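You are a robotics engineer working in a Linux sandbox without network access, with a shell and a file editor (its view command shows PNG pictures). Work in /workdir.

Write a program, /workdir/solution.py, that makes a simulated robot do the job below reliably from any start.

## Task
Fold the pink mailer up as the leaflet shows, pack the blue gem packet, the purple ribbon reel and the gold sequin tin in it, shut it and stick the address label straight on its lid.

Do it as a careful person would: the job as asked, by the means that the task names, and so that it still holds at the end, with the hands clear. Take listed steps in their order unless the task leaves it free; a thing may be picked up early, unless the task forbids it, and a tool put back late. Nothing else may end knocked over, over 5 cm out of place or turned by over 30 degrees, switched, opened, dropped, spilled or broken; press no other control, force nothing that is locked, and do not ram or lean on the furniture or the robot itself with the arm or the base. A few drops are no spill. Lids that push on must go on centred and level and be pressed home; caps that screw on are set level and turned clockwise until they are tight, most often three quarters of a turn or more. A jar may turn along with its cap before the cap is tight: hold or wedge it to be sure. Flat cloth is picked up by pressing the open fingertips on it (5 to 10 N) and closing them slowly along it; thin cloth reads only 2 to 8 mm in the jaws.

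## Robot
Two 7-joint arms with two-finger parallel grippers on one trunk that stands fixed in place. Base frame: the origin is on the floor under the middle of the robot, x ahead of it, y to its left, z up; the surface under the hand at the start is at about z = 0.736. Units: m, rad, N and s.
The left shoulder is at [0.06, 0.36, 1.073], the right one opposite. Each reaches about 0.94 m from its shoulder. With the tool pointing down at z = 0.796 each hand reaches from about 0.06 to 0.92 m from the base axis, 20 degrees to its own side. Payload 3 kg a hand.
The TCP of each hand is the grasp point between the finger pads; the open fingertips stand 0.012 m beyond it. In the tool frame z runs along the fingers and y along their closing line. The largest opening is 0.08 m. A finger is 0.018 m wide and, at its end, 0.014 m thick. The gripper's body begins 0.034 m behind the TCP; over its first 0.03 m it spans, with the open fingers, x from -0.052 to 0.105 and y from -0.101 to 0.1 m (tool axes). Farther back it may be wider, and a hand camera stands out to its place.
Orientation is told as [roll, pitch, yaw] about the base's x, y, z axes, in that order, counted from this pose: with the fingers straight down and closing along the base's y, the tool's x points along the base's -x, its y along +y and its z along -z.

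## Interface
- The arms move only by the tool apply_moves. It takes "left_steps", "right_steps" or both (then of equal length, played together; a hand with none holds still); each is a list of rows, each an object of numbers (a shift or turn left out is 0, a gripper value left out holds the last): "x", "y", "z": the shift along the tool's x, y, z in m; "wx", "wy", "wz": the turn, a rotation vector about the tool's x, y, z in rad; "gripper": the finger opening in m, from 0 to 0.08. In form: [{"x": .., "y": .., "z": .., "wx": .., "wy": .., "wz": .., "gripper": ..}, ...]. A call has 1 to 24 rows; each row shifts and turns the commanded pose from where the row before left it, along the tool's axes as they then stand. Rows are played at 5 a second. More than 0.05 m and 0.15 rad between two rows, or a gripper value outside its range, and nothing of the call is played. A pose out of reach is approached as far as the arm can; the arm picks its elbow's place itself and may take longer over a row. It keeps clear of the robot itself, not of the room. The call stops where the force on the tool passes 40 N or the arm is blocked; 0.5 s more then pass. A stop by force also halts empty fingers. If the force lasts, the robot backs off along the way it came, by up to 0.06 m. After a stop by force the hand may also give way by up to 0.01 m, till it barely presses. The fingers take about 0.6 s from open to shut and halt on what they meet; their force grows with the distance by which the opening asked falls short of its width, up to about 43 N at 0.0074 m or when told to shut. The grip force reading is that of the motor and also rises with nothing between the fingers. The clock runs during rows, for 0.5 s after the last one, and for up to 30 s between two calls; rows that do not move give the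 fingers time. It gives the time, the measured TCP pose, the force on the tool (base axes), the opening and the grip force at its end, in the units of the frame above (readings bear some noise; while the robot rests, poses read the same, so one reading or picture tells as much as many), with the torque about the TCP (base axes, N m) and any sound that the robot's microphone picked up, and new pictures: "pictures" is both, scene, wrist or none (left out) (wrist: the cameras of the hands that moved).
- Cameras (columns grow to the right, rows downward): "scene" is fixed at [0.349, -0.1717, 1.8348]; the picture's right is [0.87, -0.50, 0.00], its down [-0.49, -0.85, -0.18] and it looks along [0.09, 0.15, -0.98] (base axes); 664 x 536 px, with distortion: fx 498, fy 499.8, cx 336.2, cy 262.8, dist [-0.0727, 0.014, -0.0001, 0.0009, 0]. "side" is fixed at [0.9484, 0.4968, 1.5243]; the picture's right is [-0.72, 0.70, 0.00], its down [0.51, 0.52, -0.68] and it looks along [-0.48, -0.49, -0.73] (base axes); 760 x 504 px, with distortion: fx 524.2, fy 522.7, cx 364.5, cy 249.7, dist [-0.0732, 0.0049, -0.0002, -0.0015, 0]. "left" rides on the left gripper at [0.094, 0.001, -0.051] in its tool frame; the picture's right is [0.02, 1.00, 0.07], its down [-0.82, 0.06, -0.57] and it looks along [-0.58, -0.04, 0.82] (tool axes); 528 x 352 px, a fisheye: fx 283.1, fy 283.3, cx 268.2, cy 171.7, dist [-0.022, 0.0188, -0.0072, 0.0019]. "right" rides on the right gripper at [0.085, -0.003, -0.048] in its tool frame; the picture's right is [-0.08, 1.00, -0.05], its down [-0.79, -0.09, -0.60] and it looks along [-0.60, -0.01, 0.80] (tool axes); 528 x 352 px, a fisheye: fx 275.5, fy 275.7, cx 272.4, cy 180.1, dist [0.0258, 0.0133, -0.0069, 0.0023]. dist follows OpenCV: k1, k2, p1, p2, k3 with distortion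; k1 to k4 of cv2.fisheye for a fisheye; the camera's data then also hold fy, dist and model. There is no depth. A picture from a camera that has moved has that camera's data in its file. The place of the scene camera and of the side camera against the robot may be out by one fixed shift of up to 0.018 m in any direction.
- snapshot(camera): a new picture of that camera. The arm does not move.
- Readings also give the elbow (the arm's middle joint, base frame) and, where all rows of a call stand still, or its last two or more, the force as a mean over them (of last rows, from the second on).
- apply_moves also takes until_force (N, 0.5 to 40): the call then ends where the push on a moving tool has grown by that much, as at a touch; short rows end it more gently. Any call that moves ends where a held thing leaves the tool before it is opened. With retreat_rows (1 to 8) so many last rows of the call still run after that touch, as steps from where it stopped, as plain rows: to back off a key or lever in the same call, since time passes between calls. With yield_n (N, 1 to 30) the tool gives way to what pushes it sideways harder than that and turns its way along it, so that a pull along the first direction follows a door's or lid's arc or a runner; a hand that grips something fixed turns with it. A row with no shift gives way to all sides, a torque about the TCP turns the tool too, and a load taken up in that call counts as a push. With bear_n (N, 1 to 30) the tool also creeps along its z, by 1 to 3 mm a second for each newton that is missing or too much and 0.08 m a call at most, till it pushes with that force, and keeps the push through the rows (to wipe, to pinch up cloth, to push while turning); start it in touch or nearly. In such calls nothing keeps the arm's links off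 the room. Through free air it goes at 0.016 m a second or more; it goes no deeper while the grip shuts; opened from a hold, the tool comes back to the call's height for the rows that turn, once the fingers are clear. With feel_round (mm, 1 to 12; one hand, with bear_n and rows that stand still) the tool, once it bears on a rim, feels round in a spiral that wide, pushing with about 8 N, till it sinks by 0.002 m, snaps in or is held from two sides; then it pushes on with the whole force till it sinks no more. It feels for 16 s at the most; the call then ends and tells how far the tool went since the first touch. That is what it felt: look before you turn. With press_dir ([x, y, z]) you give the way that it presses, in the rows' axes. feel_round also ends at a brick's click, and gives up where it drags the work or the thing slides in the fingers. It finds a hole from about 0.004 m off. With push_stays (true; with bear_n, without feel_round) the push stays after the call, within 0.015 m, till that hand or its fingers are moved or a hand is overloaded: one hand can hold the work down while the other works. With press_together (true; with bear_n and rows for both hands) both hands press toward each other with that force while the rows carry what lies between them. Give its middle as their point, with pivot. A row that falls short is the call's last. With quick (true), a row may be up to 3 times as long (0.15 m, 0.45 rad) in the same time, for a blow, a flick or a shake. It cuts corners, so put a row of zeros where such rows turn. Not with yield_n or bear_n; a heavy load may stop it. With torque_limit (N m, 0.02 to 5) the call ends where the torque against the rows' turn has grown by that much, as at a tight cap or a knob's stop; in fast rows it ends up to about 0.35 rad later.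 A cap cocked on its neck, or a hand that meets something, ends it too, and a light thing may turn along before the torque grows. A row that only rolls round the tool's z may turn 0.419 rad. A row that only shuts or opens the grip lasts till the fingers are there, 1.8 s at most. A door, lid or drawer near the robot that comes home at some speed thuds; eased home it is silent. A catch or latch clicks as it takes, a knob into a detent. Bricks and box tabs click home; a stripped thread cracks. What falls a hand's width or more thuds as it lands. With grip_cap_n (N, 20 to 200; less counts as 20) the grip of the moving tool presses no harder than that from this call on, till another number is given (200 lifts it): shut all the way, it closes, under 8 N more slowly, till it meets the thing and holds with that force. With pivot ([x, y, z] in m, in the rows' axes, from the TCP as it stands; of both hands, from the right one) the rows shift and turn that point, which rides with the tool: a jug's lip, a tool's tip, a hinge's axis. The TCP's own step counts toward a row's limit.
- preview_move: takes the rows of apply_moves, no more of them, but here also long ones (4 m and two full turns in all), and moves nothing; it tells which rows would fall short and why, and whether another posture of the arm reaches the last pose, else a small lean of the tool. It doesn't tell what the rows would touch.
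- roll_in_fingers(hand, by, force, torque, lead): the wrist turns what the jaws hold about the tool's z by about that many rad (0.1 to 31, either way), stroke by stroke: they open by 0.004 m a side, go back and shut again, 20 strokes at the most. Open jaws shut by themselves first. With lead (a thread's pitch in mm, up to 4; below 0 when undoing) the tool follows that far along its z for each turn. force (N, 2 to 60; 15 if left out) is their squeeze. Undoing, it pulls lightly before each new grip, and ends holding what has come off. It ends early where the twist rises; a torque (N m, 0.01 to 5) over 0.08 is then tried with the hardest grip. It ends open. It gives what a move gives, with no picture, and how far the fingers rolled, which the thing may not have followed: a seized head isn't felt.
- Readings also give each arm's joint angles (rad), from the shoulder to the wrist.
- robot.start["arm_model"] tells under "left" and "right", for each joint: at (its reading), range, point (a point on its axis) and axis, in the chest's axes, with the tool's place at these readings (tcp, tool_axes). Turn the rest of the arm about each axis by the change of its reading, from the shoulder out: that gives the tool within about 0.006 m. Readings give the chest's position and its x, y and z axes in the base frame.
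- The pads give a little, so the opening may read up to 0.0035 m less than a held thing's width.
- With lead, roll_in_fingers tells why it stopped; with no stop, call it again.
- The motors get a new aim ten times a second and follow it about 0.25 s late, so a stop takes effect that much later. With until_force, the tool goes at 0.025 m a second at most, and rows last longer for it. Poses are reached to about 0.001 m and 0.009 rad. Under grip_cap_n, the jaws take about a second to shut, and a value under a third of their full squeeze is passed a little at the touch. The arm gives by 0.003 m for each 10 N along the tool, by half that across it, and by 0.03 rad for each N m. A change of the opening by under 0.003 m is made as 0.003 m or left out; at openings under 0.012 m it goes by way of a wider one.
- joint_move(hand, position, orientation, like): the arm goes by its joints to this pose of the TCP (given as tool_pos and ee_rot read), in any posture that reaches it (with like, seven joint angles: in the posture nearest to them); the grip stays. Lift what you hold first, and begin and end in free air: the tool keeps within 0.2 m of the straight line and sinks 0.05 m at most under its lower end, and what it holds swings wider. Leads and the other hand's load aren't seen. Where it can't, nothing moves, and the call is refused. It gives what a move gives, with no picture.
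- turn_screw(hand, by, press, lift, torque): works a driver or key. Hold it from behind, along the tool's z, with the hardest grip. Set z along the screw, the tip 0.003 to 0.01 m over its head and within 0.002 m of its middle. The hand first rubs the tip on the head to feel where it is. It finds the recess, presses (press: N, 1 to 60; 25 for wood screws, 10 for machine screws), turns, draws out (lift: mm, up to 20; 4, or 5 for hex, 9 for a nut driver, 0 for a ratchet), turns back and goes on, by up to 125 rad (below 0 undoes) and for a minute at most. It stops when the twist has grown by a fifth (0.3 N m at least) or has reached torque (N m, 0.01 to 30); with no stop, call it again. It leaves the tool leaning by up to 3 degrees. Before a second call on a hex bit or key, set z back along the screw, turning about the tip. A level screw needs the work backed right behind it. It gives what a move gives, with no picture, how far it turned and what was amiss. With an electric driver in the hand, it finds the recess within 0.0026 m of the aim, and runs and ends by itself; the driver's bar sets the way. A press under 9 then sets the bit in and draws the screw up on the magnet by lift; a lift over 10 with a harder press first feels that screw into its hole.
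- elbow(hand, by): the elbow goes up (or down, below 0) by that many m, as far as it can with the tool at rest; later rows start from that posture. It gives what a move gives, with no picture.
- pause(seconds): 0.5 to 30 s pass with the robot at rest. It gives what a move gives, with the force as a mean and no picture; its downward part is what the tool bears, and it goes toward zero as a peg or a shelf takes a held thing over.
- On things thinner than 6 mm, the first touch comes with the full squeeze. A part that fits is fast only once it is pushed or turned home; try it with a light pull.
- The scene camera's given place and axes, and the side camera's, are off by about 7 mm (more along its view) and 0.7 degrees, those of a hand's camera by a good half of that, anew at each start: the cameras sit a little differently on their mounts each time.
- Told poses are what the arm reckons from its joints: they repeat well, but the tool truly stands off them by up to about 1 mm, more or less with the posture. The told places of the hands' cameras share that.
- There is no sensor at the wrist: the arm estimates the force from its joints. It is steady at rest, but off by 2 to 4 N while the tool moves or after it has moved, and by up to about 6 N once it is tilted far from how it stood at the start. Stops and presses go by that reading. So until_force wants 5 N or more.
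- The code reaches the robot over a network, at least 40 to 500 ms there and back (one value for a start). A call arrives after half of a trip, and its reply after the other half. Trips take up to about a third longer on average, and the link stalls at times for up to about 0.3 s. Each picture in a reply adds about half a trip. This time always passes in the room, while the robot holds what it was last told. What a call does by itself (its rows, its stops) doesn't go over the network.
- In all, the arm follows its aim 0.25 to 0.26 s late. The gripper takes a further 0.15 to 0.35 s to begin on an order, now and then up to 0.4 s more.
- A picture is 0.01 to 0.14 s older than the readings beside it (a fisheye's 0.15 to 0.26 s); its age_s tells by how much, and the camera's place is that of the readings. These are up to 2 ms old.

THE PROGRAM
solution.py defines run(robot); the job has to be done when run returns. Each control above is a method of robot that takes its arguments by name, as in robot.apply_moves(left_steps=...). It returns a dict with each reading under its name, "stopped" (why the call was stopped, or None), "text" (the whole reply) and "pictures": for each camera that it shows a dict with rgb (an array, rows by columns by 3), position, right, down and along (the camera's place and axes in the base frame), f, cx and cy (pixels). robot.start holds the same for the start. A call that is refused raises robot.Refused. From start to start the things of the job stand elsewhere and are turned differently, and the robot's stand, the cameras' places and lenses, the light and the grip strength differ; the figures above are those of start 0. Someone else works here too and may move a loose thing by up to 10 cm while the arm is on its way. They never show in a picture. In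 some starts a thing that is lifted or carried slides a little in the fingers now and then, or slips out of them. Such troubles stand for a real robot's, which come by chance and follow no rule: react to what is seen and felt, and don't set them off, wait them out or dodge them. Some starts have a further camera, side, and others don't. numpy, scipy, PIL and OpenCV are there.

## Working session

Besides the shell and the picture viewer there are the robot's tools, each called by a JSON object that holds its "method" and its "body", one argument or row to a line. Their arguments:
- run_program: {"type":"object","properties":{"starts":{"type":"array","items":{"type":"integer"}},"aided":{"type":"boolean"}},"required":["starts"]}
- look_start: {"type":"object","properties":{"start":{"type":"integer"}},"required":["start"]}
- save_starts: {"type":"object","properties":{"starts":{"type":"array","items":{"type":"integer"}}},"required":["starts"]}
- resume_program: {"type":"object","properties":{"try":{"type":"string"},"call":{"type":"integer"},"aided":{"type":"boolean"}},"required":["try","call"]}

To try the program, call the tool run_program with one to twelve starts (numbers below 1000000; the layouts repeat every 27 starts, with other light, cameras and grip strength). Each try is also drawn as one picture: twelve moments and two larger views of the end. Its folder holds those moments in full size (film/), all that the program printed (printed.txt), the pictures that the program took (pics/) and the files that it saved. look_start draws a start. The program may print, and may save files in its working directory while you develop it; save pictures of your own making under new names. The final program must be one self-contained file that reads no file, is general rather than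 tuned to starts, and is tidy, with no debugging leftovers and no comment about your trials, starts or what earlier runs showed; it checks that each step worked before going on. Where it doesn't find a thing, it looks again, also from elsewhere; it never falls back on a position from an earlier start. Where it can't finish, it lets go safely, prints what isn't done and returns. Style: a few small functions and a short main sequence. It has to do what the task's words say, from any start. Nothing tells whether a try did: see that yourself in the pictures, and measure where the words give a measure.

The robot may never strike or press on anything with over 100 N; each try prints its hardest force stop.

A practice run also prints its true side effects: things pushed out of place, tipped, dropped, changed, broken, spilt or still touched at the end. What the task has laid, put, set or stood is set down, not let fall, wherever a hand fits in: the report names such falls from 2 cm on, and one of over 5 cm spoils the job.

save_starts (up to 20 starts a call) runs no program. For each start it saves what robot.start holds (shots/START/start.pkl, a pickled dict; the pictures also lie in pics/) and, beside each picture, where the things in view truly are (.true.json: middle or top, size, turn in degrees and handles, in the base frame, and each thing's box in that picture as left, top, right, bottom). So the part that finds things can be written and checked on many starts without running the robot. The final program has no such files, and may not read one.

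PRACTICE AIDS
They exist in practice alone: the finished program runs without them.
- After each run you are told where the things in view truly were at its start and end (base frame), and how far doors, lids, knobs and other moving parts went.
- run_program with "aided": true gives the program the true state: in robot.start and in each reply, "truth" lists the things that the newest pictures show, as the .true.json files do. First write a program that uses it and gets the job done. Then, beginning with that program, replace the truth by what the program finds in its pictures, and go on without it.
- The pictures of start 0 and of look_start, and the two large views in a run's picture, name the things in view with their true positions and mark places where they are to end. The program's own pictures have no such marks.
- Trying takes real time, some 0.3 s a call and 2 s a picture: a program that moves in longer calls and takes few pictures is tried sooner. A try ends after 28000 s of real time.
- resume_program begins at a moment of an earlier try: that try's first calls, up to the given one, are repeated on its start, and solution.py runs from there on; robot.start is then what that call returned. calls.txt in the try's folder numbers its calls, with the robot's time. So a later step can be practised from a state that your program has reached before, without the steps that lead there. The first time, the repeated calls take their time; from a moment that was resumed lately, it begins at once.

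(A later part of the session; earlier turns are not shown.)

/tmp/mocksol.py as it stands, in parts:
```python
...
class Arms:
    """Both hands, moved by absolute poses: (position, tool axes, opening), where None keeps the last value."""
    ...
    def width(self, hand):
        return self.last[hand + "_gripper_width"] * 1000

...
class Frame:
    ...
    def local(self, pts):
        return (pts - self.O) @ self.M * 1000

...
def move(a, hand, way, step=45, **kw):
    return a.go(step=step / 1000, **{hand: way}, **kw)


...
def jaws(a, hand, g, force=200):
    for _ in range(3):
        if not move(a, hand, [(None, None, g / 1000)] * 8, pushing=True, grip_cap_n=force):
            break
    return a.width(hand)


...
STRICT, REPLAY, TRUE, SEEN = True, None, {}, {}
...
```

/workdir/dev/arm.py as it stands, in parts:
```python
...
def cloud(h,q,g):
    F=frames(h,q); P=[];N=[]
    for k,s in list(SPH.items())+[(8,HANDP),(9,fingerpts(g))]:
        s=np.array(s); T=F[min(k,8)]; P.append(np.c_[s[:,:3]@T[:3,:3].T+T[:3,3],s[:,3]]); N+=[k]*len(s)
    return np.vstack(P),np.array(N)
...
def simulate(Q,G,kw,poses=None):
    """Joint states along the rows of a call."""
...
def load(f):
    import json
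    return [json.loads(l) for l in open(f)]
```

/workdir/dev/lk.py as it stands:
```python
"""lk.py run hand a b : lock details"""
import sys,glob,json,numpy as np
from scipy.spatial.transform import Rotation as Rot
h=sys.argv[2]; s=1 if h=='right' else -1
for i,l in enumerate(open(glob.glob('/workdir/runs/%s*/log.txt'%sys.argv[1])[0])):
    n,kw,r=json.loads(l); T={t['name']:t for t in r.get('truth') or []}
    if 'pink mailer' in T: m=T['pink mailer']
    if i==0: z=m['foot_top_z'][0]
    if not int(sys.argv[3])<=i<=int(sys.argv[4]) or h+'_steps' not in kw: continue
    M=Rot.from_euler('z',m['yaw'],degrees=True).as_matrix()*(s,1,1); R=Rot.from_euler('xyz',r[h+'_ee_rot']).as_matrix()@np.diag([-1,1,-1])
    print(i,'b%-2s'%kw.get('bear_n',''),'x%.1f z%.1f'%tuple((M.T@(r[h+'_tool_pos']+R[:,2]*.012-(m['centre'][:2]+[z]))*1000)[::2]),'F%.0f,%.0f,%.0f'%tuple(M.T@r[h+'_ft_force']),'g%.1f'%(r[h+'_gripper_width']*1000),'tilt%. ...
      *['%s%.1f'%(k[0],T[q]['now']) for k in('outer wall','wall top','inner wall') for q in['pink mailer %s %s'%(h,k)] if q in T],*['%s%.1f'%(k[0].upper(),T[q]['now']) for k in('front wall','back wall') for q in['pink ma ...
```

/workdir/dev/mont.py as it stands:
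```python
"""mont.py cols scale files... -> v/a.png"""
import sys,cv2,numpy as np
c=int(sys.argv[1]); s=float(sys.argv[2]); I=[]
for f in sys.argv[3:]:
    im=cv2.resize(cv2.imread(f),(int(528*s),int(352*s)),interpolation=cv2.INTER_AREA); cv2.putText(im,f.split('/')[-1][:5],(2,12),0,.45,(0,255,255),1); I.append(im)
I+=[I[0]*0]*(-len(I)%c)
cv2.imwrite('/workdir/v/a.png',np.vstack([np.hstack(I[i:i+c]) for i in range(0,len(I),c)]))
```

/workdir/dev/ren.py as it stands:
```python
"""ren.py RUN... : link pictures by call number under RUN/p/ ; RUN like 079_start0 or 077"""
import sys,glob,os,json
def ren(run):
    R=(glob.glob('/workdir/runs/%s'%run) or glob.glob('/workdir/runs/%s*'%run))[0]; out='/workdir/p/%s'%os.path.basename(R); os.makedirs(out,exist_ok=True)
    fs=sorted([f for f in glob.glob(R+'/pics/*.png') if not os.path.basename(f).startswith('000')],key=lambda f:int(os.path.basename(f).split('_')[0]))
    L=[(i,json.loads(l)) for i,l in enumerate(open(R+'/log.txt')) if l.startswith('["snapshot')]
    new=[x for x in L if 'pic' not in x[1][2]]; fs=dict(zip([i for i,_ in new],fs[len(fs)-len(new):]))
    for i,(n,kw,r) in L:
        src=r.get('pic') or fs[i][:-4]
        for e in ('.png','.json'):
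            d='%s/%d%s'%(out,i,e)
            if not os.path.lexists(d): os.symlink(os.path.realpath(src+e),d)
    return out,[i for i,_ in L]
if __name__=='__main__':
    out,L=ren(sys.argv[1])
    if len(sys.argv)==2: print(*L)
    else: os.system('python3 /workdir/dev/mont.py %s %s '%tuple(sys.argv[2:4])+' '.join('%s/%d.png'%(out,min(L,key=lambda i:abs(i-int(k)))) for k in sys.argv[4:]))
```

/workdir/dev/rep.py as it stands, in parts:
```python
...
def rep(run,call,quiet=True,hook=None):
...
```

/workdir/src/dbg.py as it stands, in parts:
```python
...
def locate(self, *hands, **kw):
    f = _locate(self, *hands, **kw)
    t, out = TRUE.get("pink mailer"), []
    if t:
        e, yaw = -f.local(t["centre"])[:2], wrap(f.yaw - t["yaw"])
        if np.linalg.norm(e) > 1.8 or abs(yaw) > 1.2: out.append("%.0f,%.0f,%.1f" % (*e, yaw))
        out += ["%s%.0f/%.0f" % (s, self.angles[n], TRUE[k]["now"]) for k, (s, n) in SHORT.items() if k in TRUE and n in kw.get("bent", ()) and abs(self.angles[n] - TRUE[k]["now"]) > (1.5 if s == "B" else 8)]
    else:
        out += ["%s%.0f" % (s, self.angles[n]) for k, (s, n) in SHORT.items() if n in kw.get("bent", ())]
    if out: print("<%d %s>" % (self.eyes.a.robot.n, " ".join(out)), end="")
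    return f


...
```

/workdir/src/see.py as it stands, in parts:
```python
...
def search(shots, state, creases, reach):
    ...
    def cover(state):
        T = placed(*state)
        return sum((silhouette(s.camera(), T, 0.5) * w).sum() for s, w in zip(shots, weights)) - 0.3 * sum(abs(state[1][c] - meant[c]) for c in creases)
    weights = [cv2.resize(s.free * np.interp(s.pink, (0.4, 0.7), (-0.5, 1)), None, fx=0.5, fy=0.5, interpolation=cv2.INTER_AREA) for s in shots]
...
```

View /workdir/runs/086_start62/film.png

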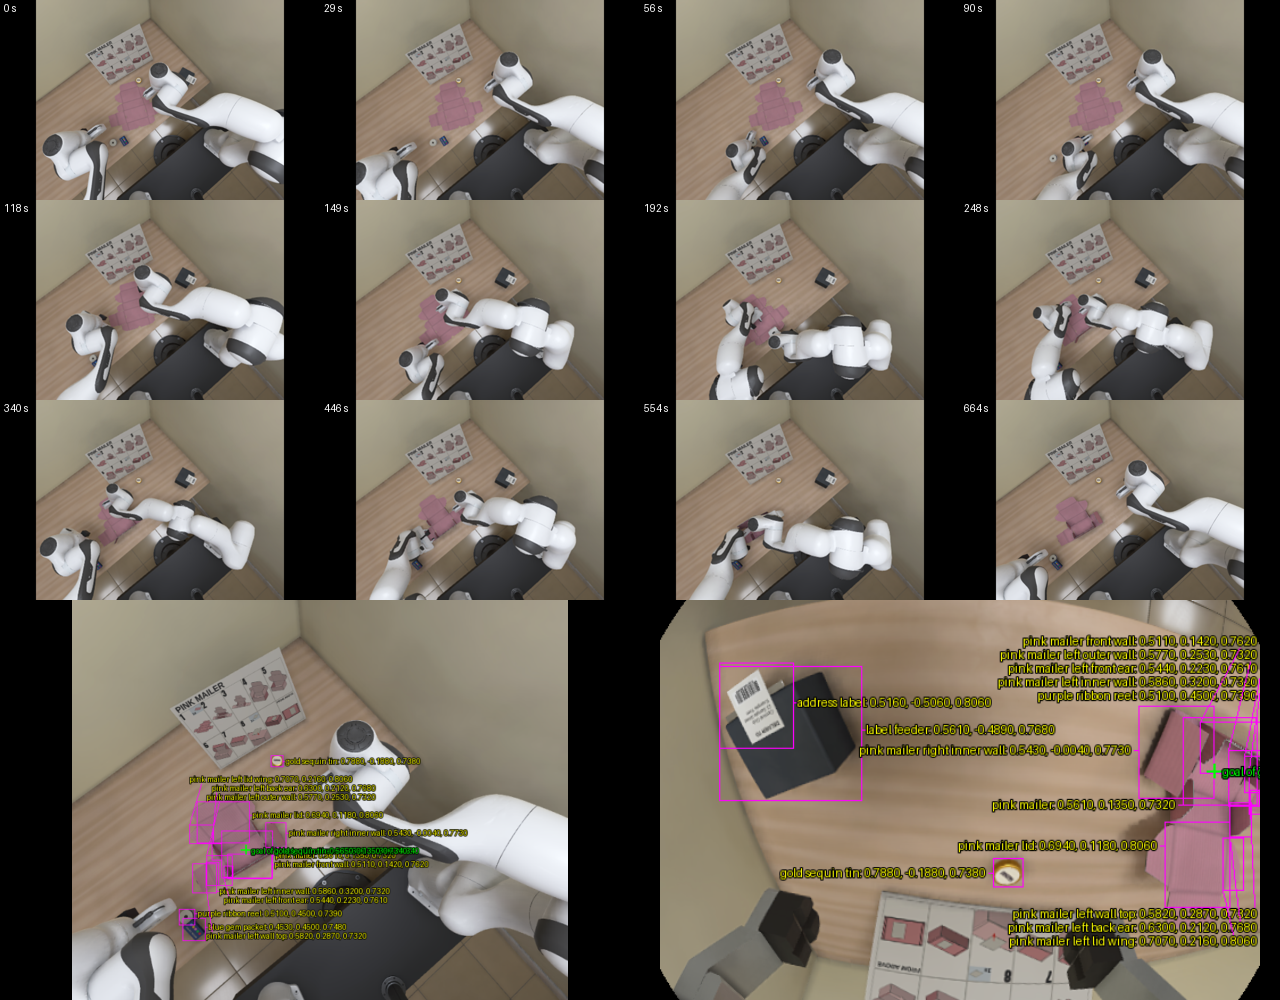

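```bash
cd /workdir && cat > dev/gp.py <<'E'
"""gp.py RUN a b: link-pair gaps along the commanded rows of calls"""
import json,numpy as np,sys,glob
sys.path.insert(0,'/workdir/dev')
from arm import *
H=('left','right')
def pairs(Q,G):
    (A,na),(B,nb)=cloud('left',Q['left'],G['left']),cloud('right',Q['right'],G['right'])
    D=cdist(A[:,:3],B[:,:3])-A[:,3:]-B[:,3]
    return {(i,j):D[na==i][:,nb==j].min()*1000 for i in range(3,10) for j in range(3,10)}
def along(L,i):
    x=[l[2] for l in L[:i] if 'left_tool_pos' in l[2]][-1]
    return simulate({h:np.array(x[h+'_joint angles']) for h in H},{h:x[h+'_gripper_width'] for h in H},L[i][1])
if __name__=='__main__':
  for f in sorted(glob.glob('/workdir/runs/08[56]*/log.txt')):
    L=load(f)
    for i,(n,kw,x) in enumerate(L):
        if n=='pause' and kw['seconds']==8:
            j=max(k for k in range(i) if any(len(v)==24 for v in L[k][1].values() if isinstance(v,list)))
            Q,G,_,_=along(L,j)[-1]; p=pairs(Q,G)
            print(f.split('/')[-2],j,list(L[j][1])[0][0],*['%d%d:%.0f'%(*k,v) for k,v in sorted(p.items(),key=lambda kv:kv[1])[:5]],L[j][2]['left_ft_force'],L[j][2]['right_ft_force'],'STOP' if L[j][2]['stopped'] else '')
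E
python3 dev/gp.py
```

```text
085_start0 214 r 88:29 78:54 68:63 66:68 58:69 [-4.6, -0.6, 17.3] [-1.5, -4.0, 1.5] 
085_start0 298 l 88:6 78:25 89:55 87:65 77:72 [0.4, 0.4, 1.7] [-5.1, -3.1, 24.4] 
085_start10 267 r 88:29 78:54 68:66 98:70 66:84 [-4.0, 1.3, 17.1] [-0.2, -1.8, 4.0] 
085_start10 348 l 88:6 78:24 89:55 87:66 77:72 [-1.7, 3.0, 3.7] [-2.7, -1.2, 22.8] 
085_start11 238 r 88:28 78:53 68:62 58:64 66:66 [-4.6, 0.5, 17.3] [0.2, -2.4, 2.8] 
085_start11 321 l 88:7 78:25 89:56 87:66 77:73 [-0.6, 1.7, 3.9] [-1.6, -3.4, 22.8] 
085_start2 256 r 88:29 78:54 68:62 98:70 66:74 [-4.1, 0.5, 17.8] [2.2, -2.9, 3.2] 
085_start2 358 l 88:7 78:25 89:56 87:67 77:74 [-1.8, 4.5, 1.9] [-3.3, -0.8, 23.2] 
085_start50 229 r 88:30 78:55 68:69 98:72 66:94 [-3.5, -2.9, 16.9] [-0.6, -2.0, 4.0] 
085_start50 311 l 88:6 78:24 89:54 87:65 77:72 [-0.8, 1.5, 0.5] [-6.1, -1.7, 24.1] 
086_start30 227 r 88:27 78:52 68:61 66:66 58:69 [-3.8, 4.2, 18.2] [1.0, -2.6, 2.4] 
086_start30 348 l 88:8 78:25 89:55 87:66 77:73 [-0.8, 3.6, 1.9] [-3.4, -1.5, 24.0] 
086_start32 230 r 88:28 78:53 68:65 98:70 66:90 [-3.0, 0.9, 17.2] [0.8, -4.5, 0.7] 
086_start32 310 l 88:8 78:26 89:57 87:67 77:74 [-3.1, 2.9, 3.1] [-3.0, -3.0, 23.2] 
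086_start41 230 r 88:27 78:52 98:68 68:71 65:89 [-3.1, -1.4, 17.7] [-0.7, -1.8, 1.8] 
086_start41 330 l 88:10 78:28 89:58 87:68 77:75 [-1.2, 1.7, 6.0] [-3.0, -3.3, 23.6] 
086_start48 258 r 88:28 78:53 68:61 58:67 66:68 [-3.6, 2.0, 16.7] [1.7, -4.6, -1.2] 
086_start48 339 l 88:7 78:25 89:55 87:66 77:73 [-3.6, 0.4, 5.8] [-2.5, -2.8, 23.5] 
086_start62 226 r 88:30 78:56 68:63 98:72 66:83 [-1.0, -0.7, 4.2] [0.5, -0.9, -2.4] STOP
086_start77 228 r 88:28 78:53 68:67 98:70 66:92 [-3.9, 0.9, 16.7] [0.2, -3.6, 4.1] 
086_start77 386 l 88:6 78:25 89:55 87:65 77:72 [0.4, 2.1, 3.4] [-2.6, 0.7, 22.9] 
086_start79 227 r 88:24 78:49 98:66 68:67 65:80 [0.9, 1.1, 6.5] [-0.7, -2.9, 1.1] STOP
```

```bash
cd /workdir && ls runs/086_start62/film; python3 dev/ren.py 086_start62 2>/dev/null | tail -3; python3 - <<'E'
import json
for r,a,b in (('79',218,232),('62',217,231),('41',222,233),('48',250,260)):
    L=[json.loads(l) for l in open('runs/086_start%s/log.txt'%r)]
    print(r,end=' ')
    for i in range(a,b+1):
        T={t['name'][12:]:t for t in L[i][2].get('truth') or []}
        print(i,*['%s=%.1f'%(k[:1]+k.split()[-1][:1],T[k]['now']) for k in('back wall','lid','tuck flap','right lid wing') if k in T],end=' | ')
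    print()
E
```

```text
00_0s.png
01_29s.png
02_56s.png
03_90s.png
04_118s.png
05_149s.png
06_192s.png
07_248s.png
08_340s.png
09_446s.png
10_554s.png
11_664s.png
3 4 8 9 12 13 25 28 33 37 48 55 59 70 75 76 93 94 118 119 148 149 177 178 204 212 216 235 238 269 270 273 274 278 279
79 218 bw=88.4 | 219 bw=88.7 | 220 | 221 | 222 | 223 | 224 bw=90.0 ll=-0.0 rw=0.1 | 225 | 226 | 227 | 228 | 229 | 230 | 231 | 232 | 
62 217 bw=89.7 | 218 bw=89.8 | 219 | 220 | 221 | 222 | 223 bw=91.6 ll=0.0 rw=0.1 | 224 | 225 | 226 | 227 | 228 rw=0.4 | 229 rw=-1.5 | 230 | 231 rw=-1.5 | 
41 222 bw=88.0 | 223 | 224 | 225 | 226 | 227 bw=89.0 ll=-0.0 rw=0.1 | 228 | 229 | 230 rw=0.1 | 231 rw=0.1 | 232 rw=0.1 | 233 rw=0.1 | 
48 250 bw=88.8 | 251 | 252 | 253 | 254 | 255 bw=89.9 ll=0.0 rw=0.1 | 256 | 257 | 258 rw=-0.0 | 259 rw=-0.0 | 260 rw=-1.4 | 
```

```bash
cd /workdir && python3 - <<'E'
import cv2,numpy as np
a=cv2.imread('runs/086_start62/film/10_554s.png'); print(a.shape)
b=cv2.imread('start0/pics/000_side.png')
h,w=a.shape[:2]
a=cv2.resize(a[int(h*.35):int(h*.9),int(w*.05):int(w*.6)],(700,560),interpolation=cv2.INTER_CUBIC)
cv2.imwrite('v/a.png',np.hstack([a,cv2.resize(b,(844,560))]))
E
```

```text
(400, 640, 3)
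```

View /workdir/v/a.png

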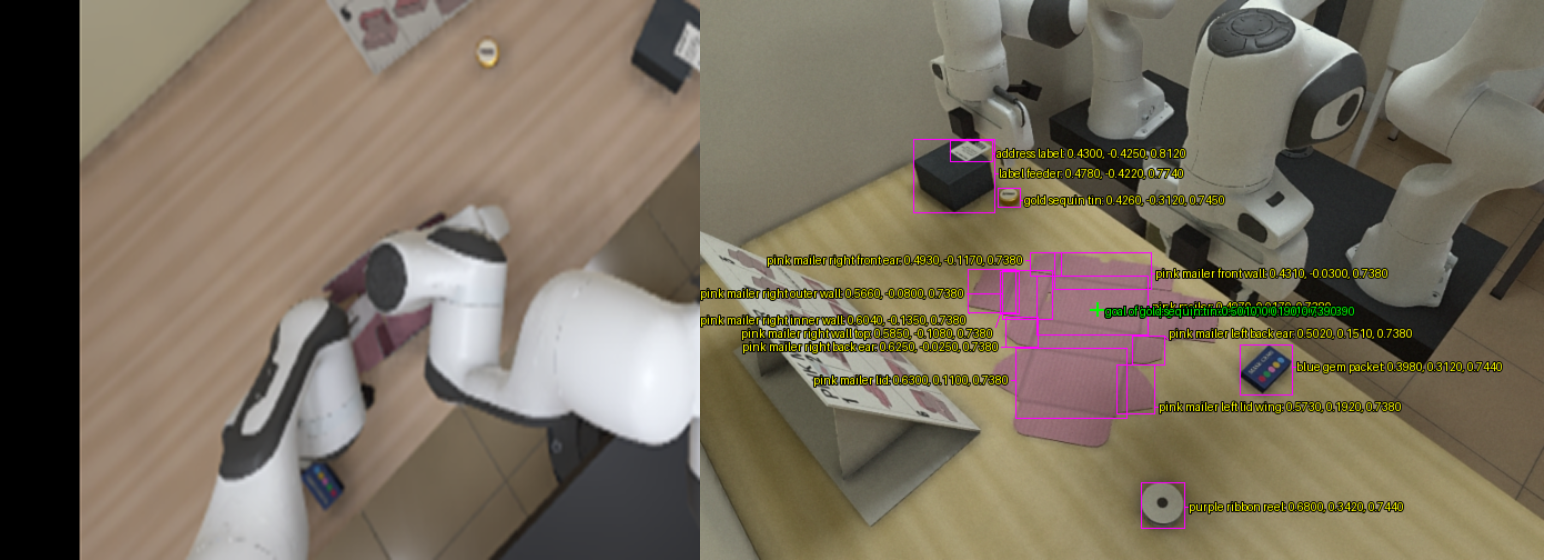

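```bash
cd /workdir; python3 dev/lk.py 086_start32 left 320 345; echo; python3 dev/lk.py 086_start41 left 340 370
```

```text
320 b   x90.5 z60.7 F-0,2,-1 g52.0 tilt-14.6,0.0 o82.8 w5.9 i96.2 
321 b   x64.2 z58.8 F4,4,-2 g52.5 tilt-14.6,0.2 o90.4 w5.2 i90.1 
322 b   x64.6 z30.6 F4,1,2 g52.8 tilt-15.0,0.0 o90.4 w7.8 i116.3 F88.8 
323 b   x66.8 z27.1 F-1,0,0 g52.4 tilt-8.1,-0.2 o83.7 w7.8 i120.1 
324 b   x67.0 z26.9 F-3,0,-0 g50.7 tilt-7.5,-0.2 o84.5 w1.6 i126.4 
325 b   x68.4 z24.2 F-6,0,-2 g48.8 tilt-0.2,-0.0 o86.4 w0.1 i131.6 F88.9 
326 b   x68.7 z23.9 F-6,0,-2 g47.8 tilt0.3,0.0 o87.0 w-0.4 i133.3 F89.0 
327 b   x68.5 z23.7 F-13,1,-2 g47.2 tilt0.1,0.1 o87.2 w-0.2 i133.9 F89.0 
328 b   x68.9 z23.4 F-11,1,-2 g46.5 tilt0.4,0.1 o87.4 w-0.0 i134.3 F89.0 
329 b   x68.4 z23.8 F-16,0,-2 g46.5 tilt0.5,0.2 o87.4 w0.0 i134.3 F89.0 
330 b   x68.9 z23.9 F-14,0,-2 g46.5 tilt0.4,0.3 o87.4 w0.0 i134.3 F89.0 
331 b   x68.5 z24.1 F-20,-0,-2 g46.5 tilt0.5,0.3 o87.4 w0.0 i134.3 F89.0 
332 b   x68.8 z24.4 F-19,-0,-2 g46.5 tilt0.5,0.4 o87.4 w0.0 i134.2 F89.1 
333 b   x68.6 z22.8 F-17,-3,7 g46.4 tilt0.4,0.4 o87.4 w1.1 i133.7 F89.1 
334 b12 x68.6 z22.8 F-17,-4,10 g46.3 tilt0.5,0.4 o87.4 w1.0 i133.9 F89.1 
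336 b5  x78.5 z18.1 F0,-1,3 g38.1 tilt-0.0,0.4 o90.4 w16.0 i138.5 F89.1 
337 b   x78.4 z18.1 F1,-1,7 g38.0 tilt-0.0,0.4 o90.4 w16.1 i138.4 F89.1 
338 b20 x78.7 z17.9 F4,-0,18 g37.8 tilt0.3,0.5 o90.4 w17.2 i137.9 F89.1 
339 b24 x78.7 z17.8 F3,-3,24 g37.8 tilt0.4,0.4 o90.4 w17.7 i137.8 F89.1 
340 b25 x79.2 z17.5 F2,-3,24 g37.7 tilt0.4,0.5 o90.4 w17.9 i137.7 F89.1 
341 b5  x78.6 z17.9 F0,1,10 g38.0 tilt0.2,0.4 o90.4 w17.2 i137.9 F89.1 
342 b   x78.9 z17.9 F1,4,4 g38.0 tilt0.2,0.4 o90.4 w17.0 i138.0 F89.1 
343 b20 x78.7 z17.8 F5,-5,20 g37.8 tilt0.3,0.4 o90.4 w17.4 i137.8 F89.1 
344 b29 x78.5 z17.6 F4,-5,32 g37.7 tilt0.4,0.4 o90.4 w18.0 i137.6 F89.1 
345 b29 x79.3 z17.6 F4,-4,33 g37.7 tilt0.5,0.4 o90.4 w18.2 i137.5 F89.2 

340 b   x91.9 z62.6 F-0,2,4 g52.0 tilt-14.9,0.1 o81.3 w5.7 i95.1 
341 b   x65.1 z60.3 F-0,-1,2 g52.2 tilt-14.8,-0.1 o90.4 w5.0 i89.5 
342 b   x64.7 z33.2 F2,-2,5 g52.6 tilt-14.7,0.2 o90.4 w7.8 i115.0 
343 b   x68.2 z28.9 F-3,-1,2 g52.4 tilt-8.2,-0.1 o84.8 w8.1 i122.1 
344 b   x67.4 z28.8 F-4,-2,0 g48.9 tilt-7.7,-0.1 o85.7 w2.1 i128.5 
345 b   x68.6 z25.8 F-9,-2,1 g44.9 tilt0.0,0.0 o88.0 w2.0 i135.1 
346 b   x74.0 z26.7 F0,1,0 g31.5 tilt-0.1,0.2 o90.0 w7.8 i139.8 
347 b   x73.8 z26.7 F1,1,1 g31.6 tilt-0.1,0.2 o90.2 w7.8 i139.7 
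348 b   x74.2 z26.3 F-2,1,1 g31.2 tilt-0.1,0.2 o90.1 w7.8 i140.2 
349 b   x76.8 z26.3 F3,-2,3 g26.0 tilt-0.1,-0.3 o90.4 w14.5 i138.9 
350 b   x77.8 z26.1 F-6,0,1 g25.0 tilt0.0,-0.1 o90.4 w16.6 i138.1 
351 b   x80.1 z26.1 F2,-0,1 g18.9 tilt-0.1,-0.1 o90.5 w30.7 i132.4 
352 b   x81.1 z25.8 F-4,0,-1 g18.1 tilt0.0,0.0 o90.4 w33.8 i130.7 
353 b   x83.4 z26.0 F3,-1,2 g13.5 tilt0.2,0.1 o90.5 w46.1 i125.7 
354 b   x83.6 z24.7 F5,-2,11 g12.9 tilt0.2,0.3 o90.5 w48.7 i124.5 
355 b12 x83.6 z21.8 F6,-2,12 g12.9 tilt0.3,0.3 o90.4 w50.7 i123.3 
357 b5  x83.6 z21.7 F-1,1,4 g12.2 tilt0.3,0.4 o90.4 w52.3 i122.8 
358 b   x85.2 z21.3 F1,-1,4 g9.0 tilt0.3,-0.0 o90.4 w58.6 i120.8 
359 b20 x85.2 z21.1 F3,-6,20 g9.0 tilt0.3,0.1 o90.4 w60.1 i119.5 
360 b24 x83.7 z19.8 F0,-8,24 g14.9 tilt-0.4,0.6 o90.4 w70.4 i103.9 
361 b25 x83.7 z19.8 F0,-8,25 g14.9 tilt-0.4,0.6 o90.4 w70.4 i103.9 
362 b5  x84.8 z20.0 F-1,-0,4 g14.1 tilt0.1,0.2 o89.7 w69.5 i106.7 
363 b   x84.9 z20.1 F-1,-3,7 g9.2 tilt-0.1,0.1 o90.0 w68.7 i111.3 
364 b20 x84.9 z20.1 F2,-8,21 g9.2 tilt-0.1,0.2 o90.1 w68.7 i111.3 
365 b29 x84.8 z19.8 F3,-8,26 g9.3 tilt-0.0,0.6 o90.0 w70.8 i109.3 
366 b29 x85.7 z19.4 F3,-9,30 g9.5 tilt0.1,0.6 o89.9 w74.6 i105.6 
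367 b29 x85.7 z19.1 F3,-10,30 g9.5 tilt0.1,0.6 o89.7 w77.9 i102.4 
368 b29 x86.0 z19.0 F3,-9,28 g9.5 tilt0.1,0.6 o89.7 w80.7 i99.7 click
369 b29 x85.9 z18.7 F2,-6,30 g9.5 tilt-0.0,0.6 o89.7 w82.8 i97.6 
370 b29 x85.8 z18.5 F2,-7,30 g9.5 tilt-0.0,0.6 o89.7 w85.3 i95.1 
```

```bash
cd /workdir && python3 dev/lk.py 086_start77 right 246 350 | awk 'NR<=30 || NR%6==0 || NR>96'
```

```text
246 b   x76.7 z26.2 F-1,1,3 g24.6 tilt0.1,-0.0 o90.4 w19.1 i136.3 
247 b   x79.7 z25.8 F-4,1,3 g18.6 tilt-0.0,-0.2 o90.5 w31.4 i132.1 
248 b   x80.2 z26.0 F-2,-1,4 g18.4 tilt0.0,-0.2 o90.4 w33.8 i130.5 
249 b   x81.0 z27.0 F-10,2,2 g17.6 tilt-0.2,-0.1 o90.4 w35.7 i129.8 
250 b   x83.6 z26.3 F-1,0,1 g12.6 tilt-0.1,0.0 o90.5 w47.5 i125.3 
251 b   x84.1 z24.7 F3,-3,10 g12.4 tilt-0.2,0.0 o90.4 w50.4 i123.8 
252 b12 x84.2 z21.7 F4,-3,12 g12.0 tilt-0.2,0.1 o90.4 w52.6 i122.5 
254 b5  x84.1 z21.5 F1,-1,7 g11.2 tilt-0.3,0.4 o90.4 w55.9 i120.6 
255 b   x85.0 z21.3 F-0,-0,6 g9.0 tilt-0.3,0.5 o90.4 w59.2 i120.4 
256 b20 x84.6 z21.1 F4,-5,20 g9.0 tilt-0.2,0.5 o90.4 w60.0 i119.6 
257 b24 x84.2 z20.3 F3,-6,25 g14.0 tilt-0.9,0.7 o90.5 w66.9 i108.4 
258 b25 x82.5 z21.1 F-0,1,5 g14.4 tilt-0.9,0.6 o89.9 w60.2 i112.8 
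259 b5  x82.6 z21.1 F-1,0,4 g14.2 tilt-0.9,0.6 o89.9 w60.2 i112.9 
260 b   x84.7 z21.0 F-1,1,5 g9.0 tilt-0.7,0.5 o90.3 w61.3 i118.3 
261 b20 x85.1 z20.9 F3,-5,20 g9.0 tilt-0.6,0.5 o90.4 w61.1 i118.5 
262 b29 x84.8 z20.8 F4,-5,29 g9.0 tilt-0.7,0.6 o90.4 w61.1 i118.5 
263 b29 x84.4 z20.8 F5,-5,29 g9.0 tilt-0.7,0.6 o90.4 w61.2 i118.4 
264 b29 x85.4 z20.7 F5,-5,29 g9.0 tilt-0.7,0.6 o90.4 w61.3 i118.3 
265 b29 x85.1 z20.7 F4,-3,30 g9.0 tilt-0.7,0.6 o90.3 w61.4 i118.2 
266 b29 x84.7 z20.9 F3,-4,29 g9.0 tilt-0.9,0.6 o90.3 w61.7 i117.9 
267 b29 x85.5 z20.8 F0,-1,27 g9.0 tilt-0.9,0.6 o90.3 w62.1 i117.6 
268 b29 x85.5 z20.8 F1,-1,28 g9.0 tilt-1.0,0.6 o90.3 w62.5 i117.2 
269 b24 x84.0 z20.3 F-2,-0,23 g14.0 tilt-1.6,0.7 o90.3 w67.6 i107.6 
270 b25 x83.7 z20.0 F-1,-0,25 g14.0 tilt-1.6,0.7 o90.3 w69.6 i105.7 
271 b5  x83.7 z20.6 F-2,1,8 g14.0 tilt-1.1,0.6 o90.0 w65.9 i108.8 
272 b   x84.8 z20.6 F-2,1,7 g9.2 tilt-0.6,0.6 o90.1 w66.8 i113.1 
273 b20 x84.5 z20.6 F3,-5,21 g9.2 tilt-0.6,0.6 o90.1 w66.3 i113.6 
274 b29 x85.4 z20.6 F6,-8,30 g9.2 tilt-0.6,0.6 o90.1 w66.3 i113.6 
275 b29 x85.3 z20.6 F6,-8,30 g9.2 tilt-0.6,0.6 o90.1 w66.3 i113.6 
276 b29 x85.3 z20.6 F4,-5,29 g9.2 tilt-0.6,0.7 o90.1 w66.4 i113.5 
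282 b29 x84.9 z20.6 F3,-7,31 g9.2 tilt-0.6,0.7 o90.1 w66.9 i113.0 
288 b24 x84.7 z20.2 F-2,0,24 g14.2 tilt-1.2,0.6 o90.1 w69.7 i106.6 
294 b29 x85.2 z20.4 F2,-4,28 g9.2 tilt-0.7,0.5 o90.1 w67.2 i112.7 
300 b29 x84.4 z20.3 F3,-5,30 g9.2 tilt-0.7,0.6 o90.0 w68.0 i112.0 
306 b29 x85.0 z20.2 F1,-2,29 g9.2 tilt-0.8,0.6 o90.0 w68.6 i111.4 
312 b29 x84.4 z20.7 F6,-6,29 g9.0 tilt-0.7,0.5 o90.2 w64.9 i114.9 
318 b29 x85.2 z20.5 F5,-4,30 g9.2 tilt-0.7,0.6 o90.2 w65.7 i114.2 
324 b29 x84.6 z20.3 F1,-2,29 g9.2 tilt-0.8,0.6 o90.1 w66.7 i113.2 
330 b20 x84.8 z20.3 F2,-4,20 g9.2 tilt-0.8,0.5 o90.0 w67.4 i112.6 
336 b29 x85.2 z20.2 F4,-6,30 g9.2 tilt-0.8,0.6 o90.0 w67.8 i112.1 
342 b29 x84.6 z20.1 F0,-4,29 g9.2 tilt-1.0,0.7 o90.0 w68.8 i111.2 
343 b29 x85.4 z20.3 F-1,-2,29 g9.2 tilt-1.0,0.7 o90.0 w69.2 i110.9 
344 b29 x85.3 z20.2 F-1,-2,28 g9.2 tilt-1.1,0.7 o90.0 w69.5 i110.6 
345 b24 x84.2 z19.3 F-2,0,23 g14.2 tilt-1.6,0.7 o90.0 w77.8 i101.4 
346 b25 x84.0 z18.4 F-3,1,24 g14.2 tilt-1.6,0.7 o89.9 w85.2 i95.3 click
347 b25 x84.2 z18.0 F-2,-1,25 g18.2 tilt-1.3,0.6 o89.8 w89.0 i91.5 
348 b29 x83.4 z17.9 F-2,-3,30 g18.2 tilt-1.3,0.7 o90.4 w89.1 i91.3 
349 b29 x84.2 z18.0 F-2,-0,27 g18.2 tilt-1.3,0.6 o89.9 w89.2 i91.3 
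350 b   x83.1 z18.3 F-2,1,1 g40.2 tilt-1.3,0.6 o89.5 w87.8 i91.5 
```

```bash
cd /workdir; cat src/e3.py; cat > src/e4.py <<'E'


def run(robot):
    a = Arms(robot); hand = "right"
    def show(t):
        print(t, "%.1f/%.1f g%.1f %.0fN" % (TRUE["pink mailer right wall top"]["now"], sum(TRUE["pink mailer right " + k]["now"] for k in ("wall top", "inner wall", "outer wall")), a.width(hand), a.last["right_gripper_force"]), end="|")
    def bear(*stages):
        for force, g in stages:
            move(a, hand, [(None, None, g)] + [(None,)] * 6, bear_n=force); show("b%d" % force)
    for g in (9.6, 9.2, 8.8):
        bear((8, None))
        jaws(a, hand, g, 20); show("j%.1f" % g)
        bear((22, None), (29, None), (29, None), (24, .014))
        print()
        if a.clicks: break
E
./mk e4
```

```text
def show(a, hand, s, tag):
    T = {t["name"]: t for t in a.last.get("truth") or []}
    print(tag, 'x%.1f z%.1f' % tuple(s.of(a.pose(hand))[::2]), 'F%.0f,%.0f' % tuple((s.M.T @ a.force(hand))[::2]), 'g%.1f' % a.width(hand),
          *['%.1f' % T[q]['now'] for k in ('outer wall', 'wall top', 'inner wall') for q in ['pink mailer %s %s' % (hand, k)] if q in T], a.last.get("heard") or "")


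def run(robot):
    a = Arms(robot); hand = "right"
    a.look("scene"); t = TRUE["pink mailer"]; a.look(hand)
    s = Frame(t["centre"][:2] + [t["foot_top_z"][0]], turn(Z, t["yaw"])).side(hand)
    def bear(force, g=None, tilt=0, out=0):
        p, R = a.aim[hand]
        T = turn(np.cross(s.M @ X, Z), tilt); c = p - 0.034 * R[:, 2]
        move(a, hand, [(c + T @ (p - c) + s.M @ X * out / 1000, T @ R, g)] + [(None,)] * 6, bear_n=force); show(a, hand, s, "b%d t%.1f" % (force, tilt))
    move(a, hand, (a.aim[hand][0] - .006 * Z,), 1, pushing=True)
    bear(12)
    rise(a, OTHER[hand], 30)
    for i in range(3):
        bear(5)
        jaws(a, hand, 0, 20); show(a, hand, s, "squeeze")
        bear(20, 0.0097)
        for k in range(3):
            bear(30)
        bear(25, 0.016)
        bear(30)
        if s.of(a.pose(hand))[2] < 18: break
```

{"method": "resume_program", "body": {
  "try": "086_start77",
  "call": 270,
  "aided": true
}}

```text
start 77: the program ran to its end; ended at 721 s after 6 calls; force stops 1, the hardest at 40 N; side effects: kit box right roll is still touched; picture: runs/087_start77/film.png
truly, at the start (base frame, m): pink mailer middle [0.573, 0.062, 0.749], turned -37.0 degrees; blue gem packet middle [0.681, 0.338, 0.755], turned -20.0 degrees; pink mailer inside top [0.575, 0.065, 0.75], turned -37.0 degrees; purple ribbon reel middle [0.501, -0.261, 0.755], turned 35.0 degrees; gold sequin tin middle [0.543, 0.379, 0.755], turned 124.0 degrees; address label middle [0.724, -0.194, 0.823], turned -112.0 degrees; label feeder middle [0.768, -0.212, 0.785], turned -112.0 degrees; pink mailer right front ear middle [0.611, -0.067, 0.749], turned to -0.0 degrees (shut 90.0, open 0.0); pink mailer right inner wall middle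 [0.722, -0.049, 0.749], turned to -0.0 degrees (shut 90.0, open 0.0); pink mailer left inner wall middle [0.424, 0.174, 0.749], turned to -0.0 degrees (shut 90.0, open 0.0); pink mailer right wall top middle [0.695, -0.03, 0.749], turned to -0.0 degrees (shut 90.0, open 0.0); pink mailer left back ear middle [0.535, 0.191, 0.749], turned to 0.0 degrees (shut 90.0, open 0.0); pink mailer left wall top middle [0.451, 0.154, 0.749], turned to -0.0 degrees (shut 90.0, open 0.0); pink mailer left outer wall middle [0.478, 0.134, 0.749], turned to -0.0 degrees (shut 90.0, open 0.0); pink mailer right outer wall middle [0.668, -0.009, 0.749], turned to -0.0 degrees (shut 90.0, open 0.0); pink mailer left lid wing middle [0.591, 0.252, 0.749], turned to 0.0 degrees (shut 90.0, open 0.0)
truly, at the end (base frame, m): pink mailer middle [0.551, 0.102, 0.749], turned -94.0 degrees; blue gem packet middle [0.734, 0.356, 0.755], turned 1.0 degrees; pink mailer inside top [0.555, 0.102, 0.75], turned -94.0 degrees; purple ribbon reel middle [0.501, -0.261, 0.755], turned 35.0 degrees; gold sequin tin middle [0.538, 0.426, 0.755], turned 124.0 degrees; address label middle [0.724, -0.194, 0.823], turned -112.0 degrees; pink mailer right inner wall middle [0.545, 0.02, 0.781], turned to 95.3 degrees (shut 90.0, open 0.0); pink mailer right outer wall middle [0.544, 0.014, 0.78], turned to 89.6 degrees (shut 90.0, open 0.0); pink mailer right front ear middle [0.515, 0.019, 0.778], turned to 89.5 degrees (shut 90.0, open 0.0); pink mailer right wall top middle [0.545, 0.017, 0.81], turned to 85.0 degrees (shut 90.0, open 0.0); pink mailer right back ear middle [0.577, 0.015, 0.781], turned to 90.0 degrees (shut 90.0, open 0.0); pink mailer left back ear middle [0.59, 0.184, 0.781],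 turned to 89.1 degrees (shut 90.0, open 0.0); pink mailer left outer wall middle [0.56, 0.221, 0.749], turned to 0.0 degrees (shut 90.0, open 0.0); pink mailer left front ear middle [0.528, 0.189, 0.778], turned to 90.7 degrees (shut 90.0, open 0.0); pink mailer left lid wing middle [0.625, 0.196, 0.859], turned to 0.1 degrees (shut 90.0, open 0.0); pink mailer left wall top middle [0.563, 0.254, 0.749], turned to 0.3 degrees (shut 90.0, open 0.0)
truly, parts that move: pink mailer right front ear turns from 90 (shut) to 0 (open) degrees: -0 at the start, -56 to 155.1 on the way, 89.5 at the end; pink mailer right inner wall turns from 90 (shut) to 0 (open) degrees: -0 at the start, -0 to 140 on the way, 95.3 at the end; pink mailer left inner wall turns from 90 (shut) to 0 (open) degrees: -0 at the start, -0 to -0 on the way, -0 at the end; pink mailer right wall top turns from 90 (shut) to 0 (open) degrees: -0 at the start, -2.3 to 85 on the way, 85 at the end; pink mailer left back ear turns from 90 (shut) to 0 (open) degrees: 0 at the start, 0 to 149.7 on the way, 89.1 at the end; pink mailer left wall top turns from 90 (shut) to 0 (open) degrees: -0 at the start, -0 to 0.3 on the way, 0.3 at the end; pink mailer left outer wall turns from 90 (shut) to 0 (open) degrees: -0 at the start, -0.6 to 1.3 on the way, 0 at the end; pink mailer right outer wall turns from 90 (shut) to 0 (open) degrees: -0 at the start, -0.3 to 90.5 on the way, 89.6 at the end
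b8 67.8/265.8 g14.2 1N|j9.6 68.6/270.0 g9.2 2N|b22 70.1/269.3 g9.6 4N|b29 72.7/268.9 g10.2 5N|b29 79.1/268.7 g10.4 6N|[!6 heard: click] b24 84.6/270.0 g14.4 0N|
```

```bash
cd /workdir; cat dev/rep.py; cat dev/ren.py | head -20
```

```text
"""rep(run, call): replay a logged try offline up to that call; gives the namespace and the stack's local variables."""
import sys,glob,io,contextlib; sys.path.insert(0,'/workdir/dev')
import os,ren
class End(BaseException): pass
class Fake:
    start={}; Refused=type('Refused',(Exception,),{})
    def __getattr__(self,n): raise End()
def rep(run,call,quiet=True,hook=None):
    out,_=ren.ren(run); G={'__name__':'s'}
    for f in 'base see eyes find things fold main dbg'.split(): exec(compile(open('/workdir/src/%s.py'%f).read(),f,'exec'),G)
    G['REPLAY']='/workdir/runs/'+os.path.basename(out),call
    if hook: hook(G)
    os.chdir('/tmp'); V={}
    try:
        with contextlib.redirect_stdout(io.StringIO()) if quiet else contextlib.nullcontext(): G['run'](Fake())
    except End as e:
        tb=e.__traceback__
        while tb: V.update({k:v for k,v in tb.tb_frame.f_locals.items() if k not in('G','V')}); tb=tb.tb_next
    os.chdir('/workdir')
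    return G,V
"""ren.py RUN... : link pictures by call number under RUN/p/ ; RUN like 079_start0 or 077"""
import sys,glob,os,json
def ren(run):
    R=(glob.glob('/workdir/runs/%s'%run) or glob.glob('/workdir/runs/%s*'%run))[0]; out='/workdir/p/%s'%os.path.basename(R); os.makedirs(out,exist_ok=True)
    fs=sorted([f for f in glob.glob(R+'/pics/*.png') if not os.path.basename(f).startswith('000')],key=lambda f:int(os.path.basename(f).split('_')[0]))
    L=[(i,json.loads(l)) for i,l in enumerate(open(R+'/log.txt')) if l.startswith('["snapshot')]
    new=[x for x in L if 'pic' not in x[1][2]]; fs=dict(zip([i for i,_ in new],fs[len(fs)-len(new):]))
    for i,(n,kw,r) in L:
        src=r.get('pic') or fs[i][:-4]
        for e in ('.png','.json'):
            d='%s/%d%s'%(out,i,e)
            if not os.path.lexists(d): os.symlink(os.path.realpath(src+e),d)
    return out,[i for i,_ in L]
if __name__=='__main__':
    out,L=ren(sys.argv[1])
    if len(sys.argv)==2: print(*L)
    else: os.system('python3 /workdir/dev/mont.py %s %s '%tuple(sys.argv[2:4])+' '.join('%s/%d.png'%(out,min(L,key=lambda i:abs(i-int(k)))) for k in sys.argv[4:]))
```

```bash
cd /workdir && cp -r src /tmp/src086 && cat > dev/w9.py <<'E'
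import sys,pickle; sys.path.insert(0,'/workdir/dev')
from rep import *
import numpy as np
run=sys.argv[1]; rec=[]
def hook(G):
    s0,l0=G['search'],G['Mailer'].locate
    def search(shots,state,creases,reach):
        T=G['TRUE']; t=T['pink mailer']; e=shots[0].eyes
        rec.append(dict(n=e.a.robot.n,gain=dict(e.gain),mount=dict(e.mount),shots=[(s.hand,s.told,s.pose) for s in shots],O=state[0].O,M=state[0].M,angles=dict(state[1]),bent=creases,reach=reach,
            true={n:T[k]['now'] for k,(s,n) in G['SHORT'].items() if k in T},tc=t['centre'],ty=t['yaw']))
        return s0(shots,state,creases,reach)
    def locate(self,*h,**k):
        f=l0(self,*h,**k); r=rec[-1]; r['loose']=set(self.loose); r['est']=dict(self.angles)
        if 'right outer' in k.get('bent',()): print(run,r['n'],'share %.2f'%G['SHARE'][0],*['%s %.1f/%.1f'%(c,self.angles[c],r['true'][c]) for c in('back','right outer','right inner')],np.round(f.local(r['tc'])[:2],1),file=sys.stderr)
        return f
    G['search']=search; G['Mailer'].locate=locate
try: rep(run,int(sys.argv[2]),hook=hook)
except BaseException as e: print(run,repr(e))
pickle.dump(rec,open('/workdir/p/%s.pkl'%run,'wb'))
E
time (for s in 77 48 79 41 30 32 62; do echo 086_start$s 400; done | OMP_NUM_THREADS=1 xargs -P2 -n2 python3 dev/w9.py); python3 dev/mont.py 3 0.9 p/086_start48/266.png p/086_start30/237.png p/086_start77/235.png
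```

```text
086_start77 235 share 0.94 back 92.9/92.7 right outer 46.2/46.9 right inner 45.5/44.6 [ 0.  -0.1]
086_start48 266 share 0.52 back 89.0/92.7 right outer 47.1/46.8 right inner 103.8/39.0 [-1.8 -0.1]
086_start79 236 share 0.69 back 80.5/79.9 right outer 39.6/30.5 right inner 15.5/58.1 [-1.6 -0.5]
086_start79 256 share 0.60 back 78.8/47.3 right outer 35.2/14.3 right inner 37.0/68.6 [-9.7  1. ]
086_start41 237 share 0.79 back 90.9/90.8 right outer 45.0/54.8 right inner 70.6/40.8 [0.3 0.5]
086_start32 237 share 0.94 back 92.8/92.7 right outer 46.4/53.7 right inner 44.7/41.2 [-1.9  0.3]
086_start30 237 share 0.87 back 93.2/92.7 right outer 46.1/54.3 right inner 48.2/45.8 [-1.4 -1.4]
086_start62 238 share 0.85 back 92.8/92.8 right outer 27.3/28.3 right inner 63.2/62.8 [-0.7 -1.3]

real	0m23.911s
user	0m40.341s
sys	0m1.038s
```

View /workdir/v/a.png

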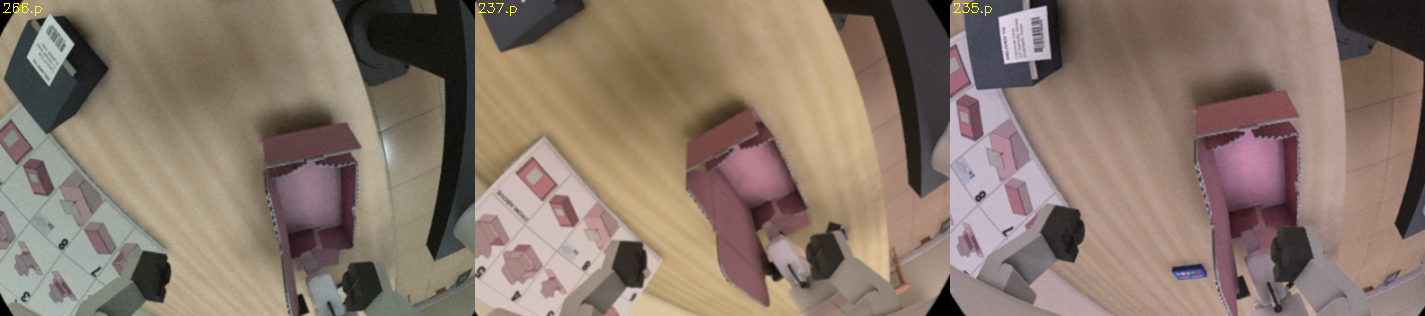

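```bash
cd /workdir && cat > dev/w10.py <<'E'
"""offline test of search+fit on pickled locate calls; also with the NEXT step's expectation (a failed step)"""
import sys,pickle,glob,types,numpy as np
G={}
for f in 'base see'.split():
    s=open('/workdir/src/%s.py'%f).read()
    if len(sys.argv)>1: s=s.replace('- 0.3 * sum','- %s * sum'%sys.argv[1])
    exec(s,G)
bad=[];miss=[];n=k=0
for f in sorted(glob.glob('/workdir/p/086_*.pkl')):
    R=pickle.load(open(f,'rb'))
    for r,nx in zip(R,R[1:]+[None]):
        if ('79' in f or '62' in f) and r['n']>240 or r['n']<90: continue
        e=types.SimpleNamespace(gain=r['gain'],mount=r['mount']); shots=[G['Shot'](e,h,t,p,80) for h,t,p in r['shots']]
        def loc(ang,bent,loose):
            st=G['search'](shots,(G['Frame'](r['O'],r['M']),ang),bent,r['reach'])
            return G['fit'](shots,st,{c:6 if c in bent else 2.5 for c in sorted(set(loose)|set(bent))})
        if r['bent']:
            (fr,a),sh=loc(r['angles'],r['bent'],r.get('loose',())); n+=1
            if sh<.6 or any(abs(a[c]-r['true'][c])>10 for c in r['bent']): bad.append('%s@%d %.2f '%(f[-6:-4],r['n'],sh)+' '.join('%.0f/%.0f'%(a[c],r['true'][c]) for c in r['bent']))
        if nx and nx['bent'] and 'est' in r and nx['bent']!=r['bent'] and f[-6:-4] in('77','48','41'):
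            (fr,a),sh=loc(dict(r['est'],**{c:nx['angles'][c] for c in nx['bent']}),nx['bent'],r['loose']); k+=1
            if any(abs(a[c]-r['est'][c])>12 for c in nx['bent']): miss.append('%s@%d %.2f %s '%(f[-6:-4],r['n'],sh,nx['bent'][0])+' '.join('%.0f/%.0f'%(a[c],r['est'][c]) for c in nx['bent']))
print(sys.argv[1:],n,bad,k,miss)
E
for p in 0.3 0.8 1.5 2.5; do echo $p; done | OMP_NUM_THREADS=1 xargs -P2 -n1 python3 dev/w10.py
```

```text
['0.3'] 56 ['30@234 0.25 48/54 12/46', '41@237 0.79 45/55 71/41', '48@266 0.52 47/47 104/39', '62@235 0.24 51/28 19/63', '79@236 0.69 40/30 15/58'] 18 ['41@220 0.66 right outer -6/0 37/11', '41@308 0.90 left outer -6/0 15/0', '48@248 0.60 right outer -8/0 50/11', '48@317 0.94 left outer -8/0 16/0', '77@218 0.51 right outer -2/0 44/11', '77@361 0.89 left outer -6/0 16/0']
['0.8'] 56 ['30@234 0.33 43/54 42/46', '62@235 0.24 51/28 19/63', '79@236 0.69 40/30 15/58'] 18 ['41@308 0.90 left outer -6/0 15/0', '48@248 0.60 right outer -8/0 50/11', '48@317 0.94 left outer -8/0 16/0', '77@218 0.48 right outer -1/0 44/11', '77@361 0.89 left outer -6/0 16/0']
['1.5'] 56 ['30@234 0.33 43/54 42/46', '62@235 0.41 46/28 44/63'] 18 ['41@122 0.95 right back ear 0/0 90/-32', '41@308 0.90 left outer -6/0 15/0', '48@115 0.84 front 42/0 -24/0 -25/0', '48@145 0.92 right back ear 1/0 90/-29', '48@248 0.60 right outer -7/0 49/11', '48@317 0.94 left outer -8/0 16/0', '77@93 0.88 front 36/0 -22/0 -20/0', '77@120 0.94 right back ear -0/0 90/-30', '77@218 0.48 right outer -1/0 44/11', '77@361 0.89 left outer -6/0 16/0']
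['2.5'] 56 ['30@234 0.33 43/54 42/46', '62@235 0.41 46/28 44/63'] 18 ['41@95 0.83 front 40/0 -23/0 -29/0', '41@122 0.95 right back ear 0/0 90/-32', '41@153 0.93 left back ear -0/0 90/-30', '41@308 0.90 left outer -6/0 15/0', '48@115 0.83 front 42/0 -25/0 -26/0', '48@145 0.92 right back ear 1/0 90/-29', '48@176 0.93 left back ear 0/0 90/-28', '48@248 0.60 right outer -7/0 49/11', '48@317 0.94 left outer -8/0 17/0', '77@93 0.88 front 36/0 -24/0 -24/0', '77@120 0.94 right back ear -0/0 90/-30', '77@151 0.93 left back ear 0/0 90/-31', '77@218 0.48 right outer -1/0 44/11', '77@361 0.89 left outer -6/0 16/0']
```

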